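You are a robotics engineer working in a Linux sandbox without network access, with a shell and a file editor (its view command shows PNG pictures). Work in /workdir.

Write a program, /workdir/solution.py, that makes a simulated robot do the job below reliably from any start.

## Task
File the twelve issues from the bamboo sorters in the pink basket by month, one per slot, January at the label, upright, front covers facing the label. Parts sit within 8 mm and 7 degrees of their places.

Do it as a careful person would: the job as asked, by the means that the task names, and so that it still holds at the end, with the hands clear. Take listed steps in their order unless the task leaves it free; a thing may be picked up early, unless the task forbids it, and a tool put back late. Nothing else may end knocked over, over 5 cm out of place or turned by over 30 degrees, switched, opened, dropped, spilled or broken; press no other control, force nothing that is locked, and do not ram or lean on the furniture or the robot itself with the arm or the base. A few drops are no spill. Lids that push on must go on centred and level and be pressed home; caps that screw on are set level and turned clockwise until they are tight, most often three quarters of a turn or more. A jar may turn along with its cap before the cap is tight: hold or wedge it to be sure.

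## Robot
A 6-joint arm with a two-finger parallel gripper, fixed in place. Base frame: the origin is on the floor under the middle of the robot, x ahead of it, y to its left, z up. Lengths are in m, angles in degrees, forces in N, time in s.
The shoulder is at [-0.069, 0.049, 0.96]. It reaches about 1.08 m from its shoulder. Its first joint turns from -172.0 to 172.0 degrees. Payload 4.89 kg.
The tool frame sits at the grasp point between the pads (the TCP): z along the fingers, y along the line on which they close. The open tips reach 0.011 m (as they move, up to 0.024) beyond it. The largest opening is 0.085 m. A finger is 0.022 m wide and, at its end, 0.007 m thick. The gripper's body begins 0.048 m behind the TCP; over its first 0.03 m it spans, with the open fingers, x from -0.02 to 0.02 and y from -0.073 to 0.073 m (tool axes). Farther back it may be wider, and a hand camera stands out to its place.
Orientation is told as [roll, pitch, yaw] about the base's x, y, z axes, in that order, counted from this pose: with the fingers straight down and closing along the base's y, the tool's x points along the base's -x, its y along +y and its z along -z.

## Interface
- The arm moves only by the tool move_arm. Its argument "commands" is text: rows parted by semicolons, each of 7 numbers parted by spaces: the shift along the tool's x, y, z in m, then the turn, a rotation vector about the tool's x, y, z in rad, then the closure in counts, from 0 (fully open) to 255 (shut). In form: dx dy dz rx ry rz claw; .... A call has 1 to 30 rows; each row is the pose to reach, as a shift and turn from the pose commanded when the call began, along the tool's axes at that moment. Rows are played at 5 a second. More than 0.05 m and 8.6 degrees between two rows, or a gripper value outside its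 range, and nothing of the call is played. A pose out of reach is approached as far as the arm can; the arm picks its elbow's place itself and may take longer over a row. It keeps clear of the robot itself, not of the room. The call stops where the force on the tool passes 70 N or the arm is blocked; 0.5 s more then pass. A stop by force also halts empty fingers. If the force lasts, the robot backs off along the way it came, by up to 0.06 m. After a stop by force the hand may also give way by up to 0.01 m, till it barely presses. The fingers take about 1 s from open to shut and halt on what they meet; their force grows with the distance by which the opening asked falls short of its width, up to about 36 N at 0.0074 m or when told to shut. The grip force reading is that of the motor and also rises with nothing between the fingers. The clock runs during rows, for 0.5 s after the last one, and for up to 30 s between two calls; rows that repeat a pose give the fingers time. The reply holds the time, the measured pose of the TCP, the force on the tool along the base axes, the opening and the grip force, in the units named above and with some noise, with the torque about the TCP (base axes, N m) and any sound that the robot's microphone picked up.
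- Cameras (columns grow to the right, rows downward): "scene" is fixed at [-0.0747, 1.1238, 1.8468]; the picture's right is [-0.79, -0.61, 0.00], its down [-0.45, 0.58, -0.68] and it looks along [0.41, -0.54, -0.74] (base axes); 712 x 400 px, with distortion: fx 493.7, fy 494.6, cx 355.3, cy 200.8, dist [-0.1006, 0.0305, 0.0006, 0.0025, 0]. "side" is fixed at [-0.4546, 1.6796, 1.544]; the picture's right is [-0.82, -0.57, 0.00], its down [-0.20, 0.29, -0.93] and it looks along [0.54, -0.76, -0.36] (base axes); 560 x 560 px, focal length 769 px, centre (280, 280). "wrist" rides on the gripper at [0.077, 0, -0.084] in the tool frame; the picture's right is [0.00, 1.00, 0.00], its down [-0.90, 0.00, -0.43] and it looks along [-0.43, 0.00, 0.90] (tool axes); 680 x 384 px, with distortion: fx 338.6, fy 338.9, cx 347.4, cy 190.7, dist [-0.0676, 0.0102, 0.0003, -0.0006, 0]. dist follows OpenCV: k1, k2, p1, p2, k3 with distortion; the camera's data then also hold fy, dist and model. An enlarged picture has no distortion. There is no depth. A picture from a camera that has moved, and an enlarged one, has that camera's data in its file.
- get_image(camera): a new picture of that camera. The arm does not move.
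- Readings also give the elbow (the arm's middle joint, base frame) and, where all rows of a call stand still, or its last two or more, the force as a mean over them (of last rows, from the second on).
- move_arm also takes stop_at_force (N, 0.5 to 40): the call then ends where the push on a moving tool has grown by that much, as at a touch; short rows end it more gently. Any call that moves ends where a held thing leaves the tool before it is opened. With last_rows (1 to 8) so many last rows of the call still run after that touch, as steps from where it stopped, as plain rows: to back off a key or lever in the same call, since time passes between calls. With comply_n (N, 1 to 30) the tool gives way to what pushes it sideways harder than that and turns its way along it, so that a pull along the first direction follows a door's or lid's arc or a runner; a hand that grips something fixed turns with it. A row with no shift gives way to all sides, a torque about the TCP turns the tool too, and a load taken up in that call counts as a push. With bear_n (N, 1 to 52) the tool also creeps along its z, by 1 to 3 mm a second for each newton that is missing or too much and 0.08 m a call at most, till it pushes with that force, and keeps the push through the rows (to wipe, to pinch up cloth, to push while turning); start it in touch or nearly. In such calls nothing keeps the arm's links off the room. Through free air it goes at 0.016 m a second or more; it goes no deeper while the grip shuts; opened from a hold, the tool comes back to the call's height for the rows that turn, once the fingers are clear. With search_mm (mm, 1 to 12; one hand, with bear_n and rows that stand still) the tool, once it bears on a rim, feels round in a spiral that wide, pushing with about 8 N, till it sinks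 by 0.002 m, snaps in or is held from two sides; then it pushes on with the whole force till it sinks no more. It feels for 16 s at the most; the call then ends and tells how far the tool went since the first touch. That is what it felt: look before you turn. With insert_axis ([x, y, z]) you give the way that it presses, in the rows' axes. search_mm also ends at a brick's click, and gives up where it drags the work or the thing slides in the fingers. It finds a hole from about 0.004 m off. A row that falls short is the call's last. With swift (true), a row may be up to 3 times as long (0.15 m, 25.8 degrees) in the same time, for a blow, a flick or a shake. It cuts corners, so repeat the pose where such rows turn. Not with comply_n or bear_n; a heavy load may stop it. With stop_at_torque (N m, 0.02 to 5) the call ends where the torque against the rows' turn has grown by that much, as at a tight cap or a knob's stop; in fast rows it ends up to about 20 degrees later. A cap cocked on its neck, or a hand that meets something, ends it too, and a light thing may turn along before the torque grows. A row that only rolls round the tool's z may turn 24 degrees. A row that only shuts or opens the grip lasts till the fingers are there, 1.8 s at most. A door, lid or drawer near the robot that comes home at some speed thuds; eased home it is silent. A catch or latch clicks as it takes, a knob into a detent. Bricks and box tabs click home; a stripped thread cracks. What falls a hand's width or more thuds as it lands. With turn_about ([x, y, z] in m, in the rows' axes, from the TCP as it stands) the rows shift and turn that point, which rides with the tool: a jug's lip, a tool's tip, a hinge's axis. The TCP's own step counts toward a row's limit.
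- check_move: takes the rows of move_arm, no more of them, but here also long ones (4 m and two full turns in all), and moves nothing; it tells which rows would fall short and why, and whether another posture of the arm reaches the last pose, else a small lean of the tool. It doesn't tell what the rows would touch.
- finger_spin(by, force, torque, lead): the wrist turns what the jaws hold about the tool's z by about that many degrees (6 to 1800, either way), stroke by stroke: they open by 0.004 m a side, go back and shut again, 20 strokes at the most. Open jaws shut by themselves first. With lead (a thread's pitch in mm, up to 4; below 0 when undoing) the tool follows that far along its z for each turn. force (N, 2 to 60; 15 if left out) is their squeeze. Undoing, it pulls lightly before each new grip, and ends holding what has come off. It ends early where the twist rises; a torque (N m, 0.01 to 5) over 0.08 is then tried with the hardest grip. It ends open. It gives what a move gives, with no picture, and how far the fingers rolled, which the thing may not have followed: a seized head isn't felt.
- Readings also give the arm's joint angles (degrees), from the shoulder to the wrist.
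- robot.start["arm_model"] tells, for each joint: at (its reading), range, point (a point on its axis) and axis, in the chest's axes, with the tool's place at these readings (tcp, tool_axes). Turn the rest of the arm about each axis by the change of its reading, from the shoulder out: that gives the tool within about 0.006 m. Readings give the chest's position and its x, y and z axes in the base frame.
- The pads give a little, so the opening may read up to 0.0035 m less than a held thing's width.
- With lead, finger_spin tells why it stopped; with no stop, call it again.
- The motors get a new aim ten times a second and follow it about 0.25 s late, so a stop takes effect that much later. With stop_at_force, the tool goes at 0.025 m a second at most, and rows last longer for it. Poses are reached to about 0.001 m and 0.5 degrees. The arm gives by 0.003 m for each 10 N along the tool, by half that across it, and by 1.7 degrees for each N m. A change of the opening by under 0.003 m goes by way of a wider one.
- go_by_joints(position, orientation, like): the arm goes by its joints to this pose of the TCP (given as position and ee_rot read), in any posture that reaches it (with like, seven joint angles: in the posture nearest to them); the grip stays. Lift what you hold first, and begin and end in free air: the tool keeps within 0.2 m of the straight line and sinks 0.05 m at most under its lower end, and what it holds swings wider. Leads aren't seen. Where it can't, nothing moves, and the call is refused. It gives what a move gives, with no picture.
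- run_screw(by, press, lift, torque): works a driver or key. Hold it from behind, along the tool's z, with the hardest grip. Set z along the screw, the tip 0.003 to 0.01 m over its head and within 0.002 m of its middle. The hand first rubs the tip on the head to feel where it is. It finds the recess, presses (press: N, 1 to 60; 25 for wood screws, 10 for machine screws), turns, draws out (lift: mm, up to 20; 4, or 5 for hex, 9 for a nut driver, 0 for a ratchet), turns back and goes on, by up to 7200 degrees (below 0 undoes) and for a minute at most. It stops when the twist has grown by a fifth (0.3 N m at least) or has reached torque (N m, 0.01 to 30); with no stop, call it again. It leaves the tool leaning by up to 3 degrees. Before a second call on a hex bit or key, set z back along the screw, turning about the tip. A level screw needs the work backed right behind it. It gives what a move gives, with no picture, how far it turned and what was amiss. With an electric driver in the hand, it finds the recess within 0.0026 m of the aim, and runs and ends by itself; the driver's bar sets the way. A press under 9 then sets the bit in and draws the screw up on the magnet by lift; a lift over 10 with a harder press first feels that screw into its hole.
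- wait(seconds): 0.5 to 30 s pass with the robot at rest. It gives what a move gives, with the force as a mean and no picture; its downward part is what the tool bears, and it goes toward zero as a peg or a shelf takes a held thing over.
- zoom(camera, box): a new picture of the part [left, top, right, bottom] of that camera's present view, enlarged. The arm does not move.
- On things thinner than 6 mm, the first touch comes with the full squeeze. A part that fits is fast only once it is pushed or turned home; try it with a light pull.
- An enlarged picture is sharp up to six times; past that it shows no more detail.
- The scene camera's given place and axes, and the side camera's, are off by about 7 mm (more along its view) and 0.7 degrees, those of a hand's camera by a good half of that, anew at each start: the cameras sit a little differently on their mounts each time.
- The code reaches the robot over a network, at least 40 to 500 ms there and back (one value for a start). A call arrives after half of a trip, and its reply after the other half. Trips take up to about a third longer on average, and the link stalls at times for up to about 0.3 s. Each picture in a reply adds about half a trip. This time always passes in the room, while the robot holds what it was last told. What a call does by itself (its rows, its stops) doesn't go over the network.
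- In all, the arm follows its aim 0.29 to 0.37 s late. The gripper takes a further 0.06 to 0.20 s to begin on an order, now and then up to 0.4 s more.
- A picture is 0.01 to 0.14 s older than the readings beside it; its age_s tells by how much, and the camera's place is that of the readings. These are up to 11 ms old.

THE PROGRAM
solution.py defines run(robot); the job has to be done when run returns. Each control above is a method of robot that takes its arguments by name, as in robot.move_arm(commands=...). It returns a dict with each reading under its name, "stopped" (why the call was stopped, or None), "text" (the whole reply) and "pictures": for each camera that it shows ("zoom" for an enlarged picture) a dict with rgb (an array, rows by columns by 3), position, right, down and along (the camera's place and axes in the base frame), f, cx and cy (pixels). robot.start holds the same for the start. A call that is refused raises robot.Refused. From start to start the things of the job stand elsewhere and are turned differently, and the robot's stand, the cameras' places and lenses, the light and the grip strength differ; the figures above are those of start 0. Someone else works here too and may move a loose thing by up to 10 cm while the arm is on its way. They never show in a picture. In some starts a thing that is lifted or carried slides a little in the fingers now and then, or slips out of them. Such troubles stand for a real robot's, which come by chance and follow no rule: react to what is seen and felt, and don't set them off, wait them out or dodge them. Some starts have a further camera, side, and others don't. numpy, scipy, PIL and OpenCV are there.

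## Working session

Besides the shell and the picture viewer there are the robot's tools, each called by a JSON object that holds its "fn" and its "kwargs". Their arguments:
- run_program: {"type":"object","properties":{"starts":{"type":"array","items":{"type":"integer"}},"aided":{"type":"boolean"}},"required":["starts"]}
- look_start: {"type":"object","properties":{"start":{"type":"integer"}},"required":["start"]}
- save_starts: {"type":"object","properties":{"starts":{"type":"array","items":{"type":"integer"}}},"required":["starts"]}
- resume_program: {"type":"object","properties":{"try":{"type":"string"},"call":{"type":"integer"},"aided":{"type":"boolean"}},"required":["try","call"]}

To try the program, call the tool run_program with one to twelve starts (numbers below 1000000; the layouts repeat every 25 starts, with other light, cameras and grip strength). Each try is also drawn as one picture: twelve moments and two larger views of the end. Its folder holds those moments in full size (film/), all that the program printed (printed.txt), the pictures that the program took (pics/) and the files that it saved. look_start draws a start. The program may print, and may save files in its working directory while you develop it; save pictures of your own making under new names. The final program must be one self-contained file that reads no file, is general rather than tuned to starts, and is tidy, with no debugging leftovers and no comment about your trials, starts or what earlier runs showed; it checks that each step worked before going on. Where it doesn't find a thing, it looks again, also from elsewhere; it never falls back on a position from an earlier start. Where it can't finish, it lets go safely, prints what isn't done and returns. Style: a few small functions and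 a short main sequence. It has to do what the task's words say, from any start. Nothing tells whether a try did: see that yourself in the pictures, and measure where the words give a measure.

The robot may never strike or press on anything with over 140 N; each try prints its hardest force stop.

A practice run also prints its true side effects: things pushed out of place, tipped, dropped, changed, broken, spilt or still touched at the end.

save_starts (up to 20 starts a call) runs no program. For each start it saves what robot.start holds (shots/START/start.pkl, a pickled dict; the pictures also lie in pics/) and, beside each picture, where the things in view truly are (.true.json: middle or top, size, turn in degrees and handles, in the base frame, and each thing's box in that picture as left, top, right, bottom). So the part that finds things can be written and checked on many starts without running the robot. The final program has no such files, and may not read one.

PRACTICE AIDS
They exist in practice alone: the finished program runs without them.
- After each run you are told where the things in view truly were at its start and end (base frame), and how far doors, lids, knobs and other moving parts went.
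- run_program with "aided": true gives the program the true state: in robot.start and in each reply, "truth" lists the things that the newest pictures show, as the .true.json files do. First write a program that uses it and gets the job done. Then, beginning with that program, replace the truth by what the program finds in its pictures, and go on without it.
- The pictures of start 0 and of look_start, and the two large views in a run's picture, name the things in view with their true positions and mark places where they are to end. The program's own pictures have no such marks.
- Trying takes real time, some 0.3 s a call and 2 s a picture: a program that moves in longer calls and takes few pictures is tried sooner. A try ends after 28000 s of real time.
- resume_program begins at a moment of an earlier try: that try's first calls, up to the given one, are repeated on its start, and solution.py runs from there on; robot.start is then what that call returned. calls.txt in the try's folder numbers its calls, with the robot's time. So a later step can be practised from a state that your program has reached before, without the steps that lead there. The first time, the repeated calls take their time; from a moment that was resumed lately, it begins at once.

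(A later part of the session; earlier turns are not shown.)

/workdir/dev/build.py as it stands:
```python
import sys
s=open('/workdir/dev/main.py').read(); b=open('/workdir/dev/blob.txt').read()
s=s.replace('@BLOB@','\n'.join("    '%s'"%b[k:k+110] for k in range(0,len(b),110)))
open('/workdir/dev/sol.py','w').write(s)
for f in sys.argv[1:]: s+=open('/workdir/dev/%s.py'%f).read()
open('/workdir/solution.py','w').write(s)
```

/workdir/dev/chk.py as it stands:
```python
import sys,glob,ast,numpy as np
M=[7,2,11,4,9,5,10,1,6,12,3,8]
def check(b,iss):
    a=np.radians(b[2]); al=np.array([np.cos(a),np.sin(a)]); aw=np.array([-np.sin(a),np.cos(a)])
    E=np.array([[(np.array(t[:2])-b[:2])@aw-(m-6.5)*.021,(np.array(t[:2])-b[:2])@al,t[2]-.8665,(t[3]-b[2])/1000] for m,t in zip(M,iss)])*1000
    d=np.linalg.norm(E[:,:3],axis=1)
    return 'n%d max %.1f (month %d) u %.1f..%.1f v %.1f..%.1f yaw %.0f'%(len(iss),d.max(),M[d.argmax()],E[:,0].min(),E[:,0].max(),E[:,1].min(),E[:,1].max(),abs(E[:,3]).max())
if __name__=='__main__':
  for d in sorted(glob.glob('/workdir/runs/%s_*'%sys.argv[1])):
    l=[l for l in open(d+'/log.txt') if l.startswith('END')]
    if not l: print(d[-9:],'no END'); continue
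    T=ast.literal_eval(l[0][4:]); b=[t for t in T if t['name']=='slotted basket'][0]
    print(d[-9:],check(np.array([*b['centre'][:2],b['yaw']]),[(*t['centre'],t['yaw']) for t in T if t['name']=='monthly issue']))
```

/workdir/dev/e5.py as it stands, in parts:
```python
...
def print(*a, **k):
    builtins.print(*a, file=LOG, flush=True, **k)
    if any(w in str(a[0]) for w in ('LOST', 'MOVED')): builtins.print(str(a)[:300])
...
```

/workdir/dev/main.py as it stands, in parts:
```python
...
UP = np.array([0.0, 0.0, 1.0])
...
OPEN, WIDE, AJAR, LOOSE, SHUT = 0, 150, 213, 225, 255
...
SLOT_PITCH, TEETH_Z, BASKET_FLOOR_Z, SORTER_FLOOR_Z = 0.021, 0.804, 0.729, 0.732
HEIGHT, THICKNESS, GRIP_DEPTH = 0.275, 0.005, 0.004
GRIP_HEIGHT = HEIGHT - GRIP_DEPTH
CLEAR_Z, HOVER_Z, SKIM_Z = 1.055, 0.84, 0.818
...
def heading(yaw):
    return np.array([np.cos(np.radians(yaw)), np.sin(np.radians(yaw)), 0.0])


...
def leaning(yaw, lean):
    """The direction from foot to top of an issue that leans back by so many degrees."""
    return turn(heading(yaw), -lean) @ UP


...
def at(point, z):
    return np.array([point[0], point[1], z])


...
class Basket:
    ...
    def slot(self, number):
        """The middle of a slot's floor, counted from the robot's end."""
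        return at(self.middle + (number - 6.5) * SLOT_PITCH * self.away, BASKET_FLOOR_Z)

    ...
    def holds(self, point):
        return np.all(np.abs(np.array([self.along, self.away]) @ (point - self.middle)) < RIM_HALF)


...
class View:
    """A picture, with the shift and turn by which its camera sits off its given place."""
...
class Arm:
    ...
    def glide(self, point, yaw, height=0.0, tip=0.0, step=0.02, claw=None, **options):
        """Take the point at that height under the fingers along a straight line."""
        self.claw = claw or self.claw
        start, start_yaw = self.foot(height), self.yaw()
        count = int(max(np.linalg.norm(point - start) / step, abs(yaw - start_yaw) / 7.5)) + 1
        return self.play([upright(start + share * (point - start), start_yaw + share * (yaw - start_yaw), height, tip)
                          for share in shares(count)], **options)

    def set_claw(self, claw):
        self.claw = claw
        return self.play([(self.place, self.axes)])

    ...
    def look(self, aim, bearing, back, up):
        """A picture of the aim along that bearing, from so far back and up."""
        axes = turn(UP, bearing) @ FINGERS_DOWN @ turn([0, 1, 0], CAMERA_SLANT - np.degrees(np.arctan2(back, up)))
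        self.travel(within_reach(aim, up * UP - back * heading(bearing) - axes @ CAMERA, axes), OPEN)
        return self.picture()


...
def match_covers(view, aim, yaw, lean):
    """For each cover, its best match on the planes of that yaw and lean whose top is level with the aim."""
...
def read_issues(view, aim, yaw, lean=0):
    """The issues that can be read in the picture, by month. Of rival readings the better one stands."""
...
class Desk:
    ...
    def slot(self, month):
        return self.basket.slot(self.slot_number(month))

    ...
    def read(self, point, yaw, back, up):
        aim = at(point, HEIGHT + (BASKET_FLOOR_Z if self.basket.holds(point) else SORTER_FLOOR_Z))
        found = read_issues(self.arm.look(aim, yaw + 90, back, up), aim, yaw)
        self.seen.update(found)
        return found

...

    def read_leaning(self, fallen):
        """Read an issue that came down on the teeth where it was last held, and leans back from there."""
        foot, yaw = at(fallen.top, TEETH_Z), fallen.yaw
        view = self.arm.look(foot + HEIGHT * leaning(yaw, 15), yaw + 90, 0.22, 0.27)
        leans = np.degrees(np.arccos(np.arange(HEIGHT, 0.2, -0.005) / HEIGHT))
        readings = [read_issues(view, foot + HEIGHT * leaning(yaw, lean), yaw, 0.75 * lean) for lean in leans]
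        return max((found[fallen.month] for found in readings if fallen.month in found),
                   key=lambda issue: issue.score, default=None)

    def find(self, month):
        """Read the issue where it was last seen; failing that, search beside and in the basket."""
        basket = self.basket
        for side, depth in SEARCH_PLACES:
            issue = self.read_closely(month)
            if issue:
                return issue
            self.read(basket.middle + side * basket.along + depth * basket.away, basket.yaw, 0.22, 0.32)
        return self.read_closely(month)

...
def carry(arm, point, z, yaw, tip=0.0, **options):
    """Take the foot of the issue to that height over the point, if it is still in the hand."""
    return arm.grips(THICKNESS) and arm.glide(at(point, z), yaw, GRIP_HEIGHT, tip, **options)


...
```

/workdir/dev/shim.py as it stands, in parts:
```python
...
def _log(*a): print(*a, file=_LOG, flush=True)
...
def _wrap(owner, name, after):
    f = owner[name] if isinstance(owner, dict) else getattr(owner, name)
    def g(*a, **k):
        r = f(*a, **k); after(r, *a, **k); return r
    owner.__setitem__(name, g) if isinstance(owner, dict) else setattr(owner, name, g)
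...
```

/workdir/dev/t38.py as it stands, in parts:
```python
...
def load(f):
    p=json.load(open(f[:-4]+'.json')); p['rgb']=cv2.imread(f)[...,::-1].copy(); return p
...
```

View /workdir/view/a.png

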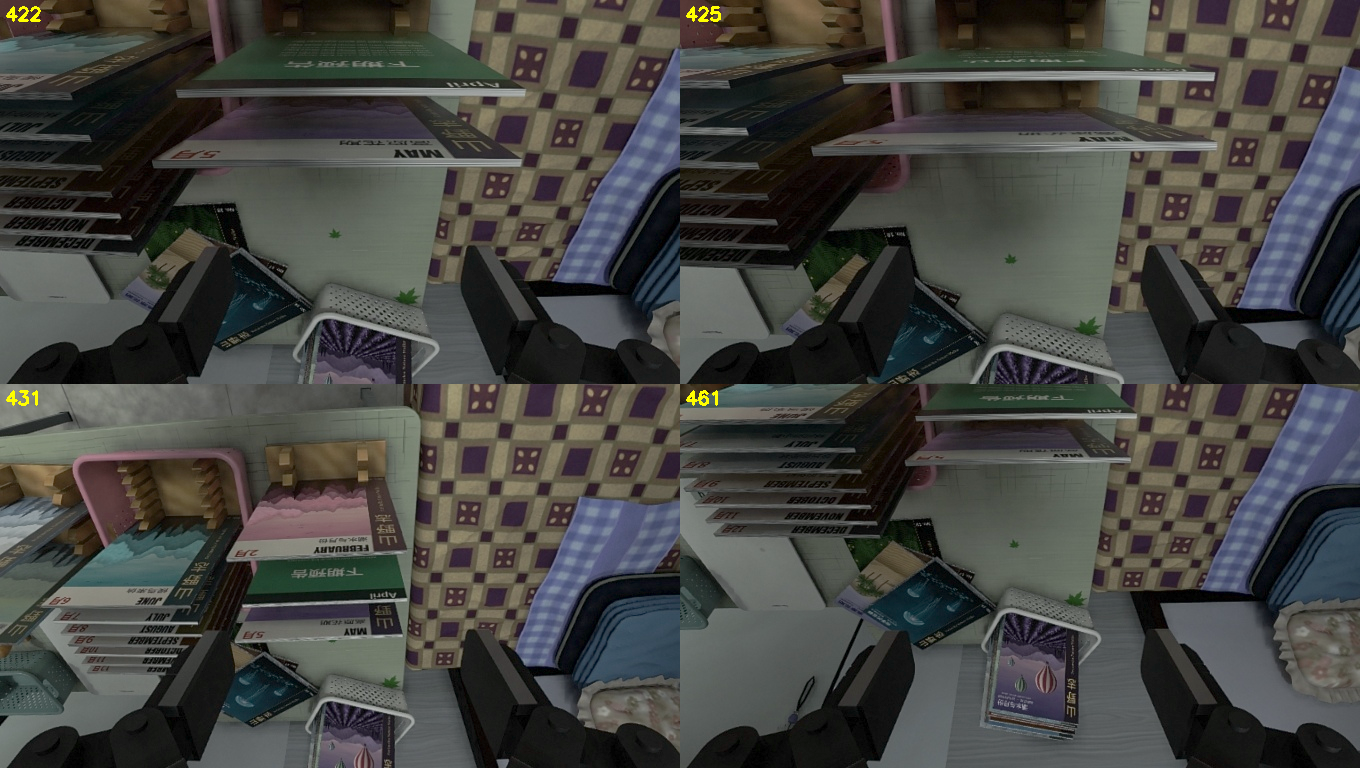

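```bash
cd /workdir && python3 - <<'E'
s=open('dev/main.py').read()
a=s.index('    def read_leaning(self, fallen):'); b=s.index('    def find(self, month):')
s=s[:a]+'''    def read_leaning(self, fallen):
        """Read an issue that caught on the teeth where it was last held, and leans from there with its top raised."""
        for lean in (18, -10):
            aim = at(fallen.top, TEETH_Z) + HEIGHT * leaning(fallen.yaw, lean)
            view = self.arm.look(aim, fallen.yaw + 90, 0.22, 0.25)
            readings = [read_issues(view, at(aim, HEIGHT + z), fallen.yaw, lean).get(fallen.month)
                        for z in np.arange(BASKET_FLOOR_Z + 0.01, TEETH_Z + 0.003, 0.005)]
            if any(readings):
                return max(filter(None, readings), key=lambda issue: issue.score)
        return None

'''+s[b:]
open('dev/main.py','w').write(s)
E
cat > dev/fault5.py <<'E'


# ---- practice fault: leave some issues leaning on the teeth of their sorter or of the basket
_bo = bring_over; _done = set(); _CAP = 4200
_PLAN = {}
def bring_over(arm, desk, month):
    if not _PLAN:
        k = int(abs(desk.arm.mount[0]) * 1e6) % 2
        _PLAN.update([{12: -7, 9: -7, 8: -12, 6: 'b', 5: -12, 2: 12}, {11: 7, 10: 8, 7: 7, 4: -13, 3: -14, 9: 'b'}][k])
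    if month not in _PLAN or month in _done or desk.basket.holds(arm.foot()):
        return _bo(arm, desk, month)
    _done.add(month)
    if _PLAN[month] == 'b':
        if not _bo(arm, desk, month): return False
        yaw, foot, z, tip = desk.basket.yaw, desk.basket.slot(4), 0.785, -13
        carry(arm, foot, HOVER_Z, yaw)
    else:
        yaw, foot, z = arm.yaw(), arm.foot(), 0.772
        tip = _PLAN[month] * (1 if yaw < 45 else -1)
    carry(arm, foot, z, yaw, stop_at_force=4)
    for t in np.linspace(0, tip, 4)[1:]: carry(arm, foot, z, yaw, tip=t, stop_at_force=3)
    _log('FAULT', month, _PLAN[month], arm.foot().round(3))
    arm.set_claw(AJAR)
    arm.glide(arm.place + 0.06 * UP, yaw)
    arm.glide(at(foot, 0.86), yaw, GRIP_HEIGHT)
    arm.set_claw(SHUT)
    return False
def _lean(r, desk, fallen):
    T = [(t['centre'], t['tilt']) for t in _T['t'] if t['name'] == 'monthly issue' and (t['tilt'] > 3 or not 0.862 < t['centre'][2] < 0.874)]
    _log('LEANING', r, T, fallen.top.round(3))
_wrap(Desk, 'read_leaning', _lean)
E
python3 dev/build.py shim fault5; awk 'length>120' dev/sol.py | wc -l; cat > dev/t40.py <<'E'
import sys,pickle,cv2,numpy as np
sys.path.insert(0,'/workdir/dev')
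import sol as S
Sh=pickle.load(open('/workdir/runs/025_start414/shots.pkl','rb'))
mount=[o['mount'] for o in Sh if 'mount' in o][-1]
o=[o for o in Sh if o['tag']=='431'][0]; p=o['pictures']['wrist']; p['rgb']=cv2.imdecode(p['rgb'],1)
v=S.View(p,mount); print((v.eye-[0.326,0.802,0])@S.heading(45),v.eye[2])
for z in (1.029,1.034,1.039,1.044,1.049):
  print(z,[(lean,[round(float(i.score),2) for i in S.match_covers(v,np.array([0.304,0.77,z]),-45,lean) if i.month==5 and i.front][0]) for lean in (-20,-10,0,18)])
E
python3 dev/t40.py
```

```text
0
-0.3292289173204566 1.3265
1.029 [(-20, 0.6), (-10, 0.6), (0, 0.56), (18, 0.52)]
1.034 [(-20, 0.81), (-10, 0.81), (0, 0.74), (18, 0.63)]
1.039 [(-20, 0.82), (-10, 0.84), (0, 0.76), (18, 0.61)]
1.044 [(-20, 0.63), (-10, 0.6), (0, 0.55), (18, 0.47)]
1.049 [(-20, 0.51), (-10, 0.51), (0, 0.47), (18, 0.45)]
```

{"fn": "run_program", "kwargs": {"starts": [414,505,506,507], "aided": true}}

```text
start 414: the program ran to its end; ended at 2133 s after 757 calls; force stops 0; side effects: none; picture: runs/026_start414/film.png
truly, at the start (base frame, m): slotted basket middle [0.476, 0.568, 0.769], turned -48.0 degrees; monthly issue middle [0.208, 0.686, 0.87], turned -45.0 degrees; monthly issue middle [0.234, 0.708, 0.87], turned -45.0 degrees; monthly issue middle [0.258, 0.732, 0.87], turned 135.0 degrees; monthly issue middle [0.28, 0.758, 0.87], turned 135.0 degrees; monthly issue middle [0.308, 0.778, 0.87], turned -45.0 degrees; monthly issue middle [0.33, 0.804, 0.87], turned -45.0 degrees; monthly issue middle [0.592, 0.312, 0.87], turned -51.0 degrees; monthly issue middle [0.618, 0.334, 0.87], turned -51.0 degrees; monthly issue middle [0.648, 0.351, 0.87], turned 129.0 degrees; monthly issue middle [0.675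, 0.372, 0.87], turned -51.0 degrees; monthly issue middle [0.701, 0.394, 0.87], turned -51.0 degrees; monthly issue middle [0.726, 0.417, 0.87], turned -51.0 degrees
truly, at the end (base frame, m): slotted basket middle [0.476, 0.568, 0.769], turned -48.0 degrees; monthly issue middle [0.484, 0.577, 0.867], turned -47.0 degrees; monthly issue middle [0.409, 0.506, 0.867], turned -48.0 degrees; monthly issue middle [0.549, 0.633, 0.866], turned -48.0 degrees; monthly issue middle [0.439, 0.535, 0.866], turned -48.0 degrees; monthly issue middle [0.516, 0.606, 0.867], turned -48.0 degrees; monthly issue middle [0.454, 0.549, 0.867], turned -48.0 degrees; monthly issue middle [0.53, 0.617, 0.866], turned -47.0 degrees; monthly issue middle [0.393, 0.492, 0.866], turned -47.0 degrees; monthly issue middle [0.468, 0.561, 0.866], turned -47.0 degrees; monthly issue middle [0.563, 0.649, 0.866], turned -48.0 degrees; monthly issue middle [0.424, 0.521, 0.866], turned -48.0 degrees; monthly issue middle [0.5, 0.592, 0.867], turned -47.0 degrees
truly, parts that move: parcel scale tare button slides from 0 (shut) to 2 (open) mm: -0 at the start, -0 to -0 on the way, -0 at the end; front half of issue eighteen turns from 0 (shut) to 178 (open) degrees: -0 at the start, -0 to -0 on the way, -0 at the end
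December slipped out of the fingers.
September slipped out of the fingers.
August slipped out of the fingers.
August leans on the teeth and is stood up.
June slipped out of the fingers.
June leans on the teeth and is stood up.
May slipped out of the fingers.
May leans on the teeth and is stood up.
February slipped out of the fingers.
February leans on the teeth and is stood up.
All twelve are filed.

start 505: the program ran to its end; ended at 1814 s after 709 calls; force stops 0; side effects: none; picture: runs/026_start505/film.png
truly, at the start (base frame, m): slotted basket middle [0.443, 0.552, 0.769], turned -50.0 degrees; monthly issue middle [0.162, 0.66, 0.87], turned -42.0 degrees; monthly issue middle [0.187, 0.683, 0.87], turned -42.0 degrees; monthly issue middle [0.21, 0.708, 0.87], turned 138.0 degrees; monthly issue middle [0.231, 0.735, 0.87], turned 138.0 degrees; monthly issue middle [0.258, 0.756, 0.87], turned -42.0 degrees; monthly issue middle [0.279, 0.783, 0.87], turned -42.0 degrees; monthly issue middle [0.589, 0.231, 0.87], turned -40.0 degrees; monthly issue middle [0.611, 0.258, 0.87], turned -40.0 degrees; monthly issue middle [0.637, 0.28, 0.87], turned 140.0 degrees; monthly issue middle [0.659, 0.306, 0.87], turned -40.0 degrees; monthly issue middle [0.681, 0.332, 0.87], turned -40.0 degrees; monthly issue middle [0.701, 0.36, 0.87], turned -40.0 degrees
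truly, at the end (base frame, m): slotted basket middle [0.443, 0.552, 0.769], turned -50.0 degrees; monthly issue middle [0.452, 0.561, 0.867], turned -50.0 degrees; monthly issue middle [0.371, 0.495, 0.867], turned -50.0 degrees; monthly issue middle [0.518, 0.615, 0.866], turned -50.0 degrees; monthly issue middle [0.405, 0.521, 0.867], turned -50.0 degrees; monthly issue middle [0.486, 0.587, 0.866], turned -50.0 degrees; monthly issue middle [0.421, 0.534, 0.866], turned -50.0 degrees; monthly issue middle [0.502, 0.602, 0.866], turned -50.0 degrees; monthly issue middle [0.354, 0.478, 0.866], turned -50.0 degrees; monthly issue middle [0.438, 0.546, 0.867], turned -50.0 degrees; monthly issue middle [0.534, 0.628, 0.866], turned -50.0 degrees; monthly issue middle [0.389, 0.508, 0.866], turned -50.0 degrees; monthly issue middle [0.47, 0.575, 0.866], turned -50.0 degrees
truly, parts that move: front half of issue eighteen turns from 0 (shut) to 178 (open) degrees: -0 at the start, -0 to -0 on the way, -0 at the end; parcel scale tare button slides from 0 (shut) to 2 (open) mm: -0 at the start, -0 to -0 on the way, -0 at the end
November slipped out of the fingers.
October slipped out of the fingers.
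September slipped out of the fingers.
September leans on the teeth and is stood up.
July slipped out of the fingers.
April slipped out of the fingers.
April leans on the teeth and is stood up.
March slipped out of the fingers.
March leans on the teeth and is stood up.
All twelve are filed.

start 506: the program ran to its end; ended at 1517 s after 605 calls; force stops 0; side effects: none; picture: runs/026_start506/film.png
truly, at the start (base frame, m): slotted basket middle [0.583, 0.526, 0.769], turned -48.0 degrees; monthly issue middle [0.309, 0.655, 0.87], turned -36.0 degrees; monthly issue middle [0.331, 0.681, 0.87], turned -36.0 degrees; monthly issue middle [0.351, 0.709, 0.87], turned 144.0 degrees; monthly issue middle [0.369, 0.738, 0.87], turned 144.0 degrees; monthly issue middle [0.393, 0.762, 0.87], turned -36.0 degrees; monthly issue middle [0.411, 0.792, 0.87], turned -36.0 degrees; monthly issue middle [0.692, 0.246, 0.87], turned -45.0 degrees; monthly issue middle [0.716, 0.27, 0.87], turned -45.0 degrees; monthly issue middle [0.744, 0.29, 0.87], turned 135.0 degrees; monthly issue middle [0.768, 0.314, 0.87], turned -45.0 degrees; monthly issue middle [0.792, 0.338, 0.87], turned -45.0 degrees; monthly issue middle [0.814, 0.364, 0.87], turned -45.0 degrees
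truly, at the end (base frame, m): slotted basket middle [0.583, 0.526, 0.769], turned -48.0 degrees; monthly issue middle [0.594, 0.534, 0.866], turned -48.0 degrees; monthly issue middle [0.517, 0.463, 0.866], turned -48.0 degrees; monthly issue middle [0.654, 0.588, 0.866], turned -48.0 degrees; monthly issue middle [0.545, 0.494, 0.867], turned -48.0 degrees; monthly issue middle [0.625, 0.561, 0.867], turned -48.0 degrees; monthly issue middle [0.563, 0.507, 0.866], turned -48.0 degrees; monthly issue middle [0.642, 0.576, 0.866], turned -48.0 degrees; monthly issue middle [0.502, 0.449, 0.866], turned -48.0 degrees; monthly issue middle [0.578, 0.521, 0.866], turned -48.0 degrees; monthly issue middle [0.671, 0.605, 0.867], turned -48.0 degrees; monthly issue middle [0.532, 0.479, 0.866], turned -48.0 degrees; monthly issue middle [0.606, 0.547, 0.866], turned -48.0 degrees
truly, parts that move: front half of issue eighteen turns from 0 (shut) to 178 (open) degrees: -0 at the start, -0 to -0 on the way, -0 at the end; parcel scale tare button slides from 0 (shut) to 2 (open) mm: -0 at the start, -0 to -0 on the way, -0 at the end
November slipped out of the fingers.
October slipped out of the fingers.
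September slipped out of the fingers.
September leans on the teeth and is stood up.
July slipped out of the fingers.
April slipped out of the fingers.
March slipped out of the fingers.
All twelve are filed.

start 507: the program ran to its end; ended at 2231 s after 757 calls; force stops 0; side effects: none; picture: runs/026_start507/film.png
truly, at the start (base frame, m): slotted basket middle [0.483, 0.512, 0.769], turned -44.0 degrees; monthly issue middle [0.201, 0.622, 0.87], turned -49.0 degrees; monthly issue middle [0.229, 0.642, 0.87], turned -49.0 degrees; monthly issue middle [0.254, 0.664, 0.87], turned 131.0 degrees; monthly issue middle [0.278, 0.689, 0.87], turned 131.0 degrees; monthly issue middle [0.308, 0.706, 0.87], turned -49.0 degrees; monthly issue middle [0.332, 0.731, 0.87], turned -49.0 degrees; monthly issue middle [0.58, 0.239, 0.87], turned -44.0 degrees; monthly issue middle [0.604, 0.263, 0.87], turned -44.0 degrees; monthly issue middle [0.632, 0.284, 0.87], turned 136.0 degrees; monthly issue middle [0.655, 0.308, 0.87], turned -44.0 degrees; monthly issue middle [0.679, 0.332, 0.87], turned -44.0 degrees; monthly issue middle [0.701, 0.359, 0.87], turned -44.0 degrees; bamboo sorter middle [0.27, 0.678, 0.757], turned -49.0 degrees
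truly, at the end (base frame, m): slotted basket middle [0.483, 0.512, 0.769], turned -44.0 degrees; monthly issue middle [0.493, 0.521, 0.867], turned -44.0 degrees; monthly issue middle [0.421, 0.446, 0.866], turned -44.0 degrees; monthly issue middle [0.55, 0.583, 0.867], turned -44.0 degrees; monthly issue middle [0.447, 0.478, 0.866], turned -44.0 degrees; monthly issue middle [0.523, 0.551, 0.867], turned -44.0 degrees; monthly issue middle [0.463, 0.492, 0.867], turned -44.0 degrees; monthly issue middle [0.533, 0.566, 0.866], turned -44.0 degrees; monthly issue middle [0.403, 0.428, 0.866], turned -44.0 degrees; monthly issue middle [0.477, 0.507, 0.867], turned -44.0 degrees; monthly issue middle [0.565, 0.598, 0.866], turned -44.0 degrees; monthly issue middle [0.434, 0.461, 0.867], turned -44.0 degrees; monthly issue middle [0.507, 0.537, 0.867], turned -44.0 degrees
truly, parts that move: parcel scale tare button slides from 0 (shut) to 2 (open) mm: -0 at the start, -0 to -0 on the way, -0 at the end; front half of issue eighteen turns from 0 (shut) to 178 (open) degrees: -0 at the start, -0 to -0 on the way, -0 at the end
December slipped out of the fingers.
September slipped out of the fingers.
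August slipped out of the fingers.
August leans on the teeth and is stood up.
June slipped out of the fingers.
June leans on the teeth and is stood up.
May slipped out of the fingers.
May leans on the teeth and is stood up.
February slipped out of the fingers.
February leans on the teeth and is stood up.
All twelve are filed.
```

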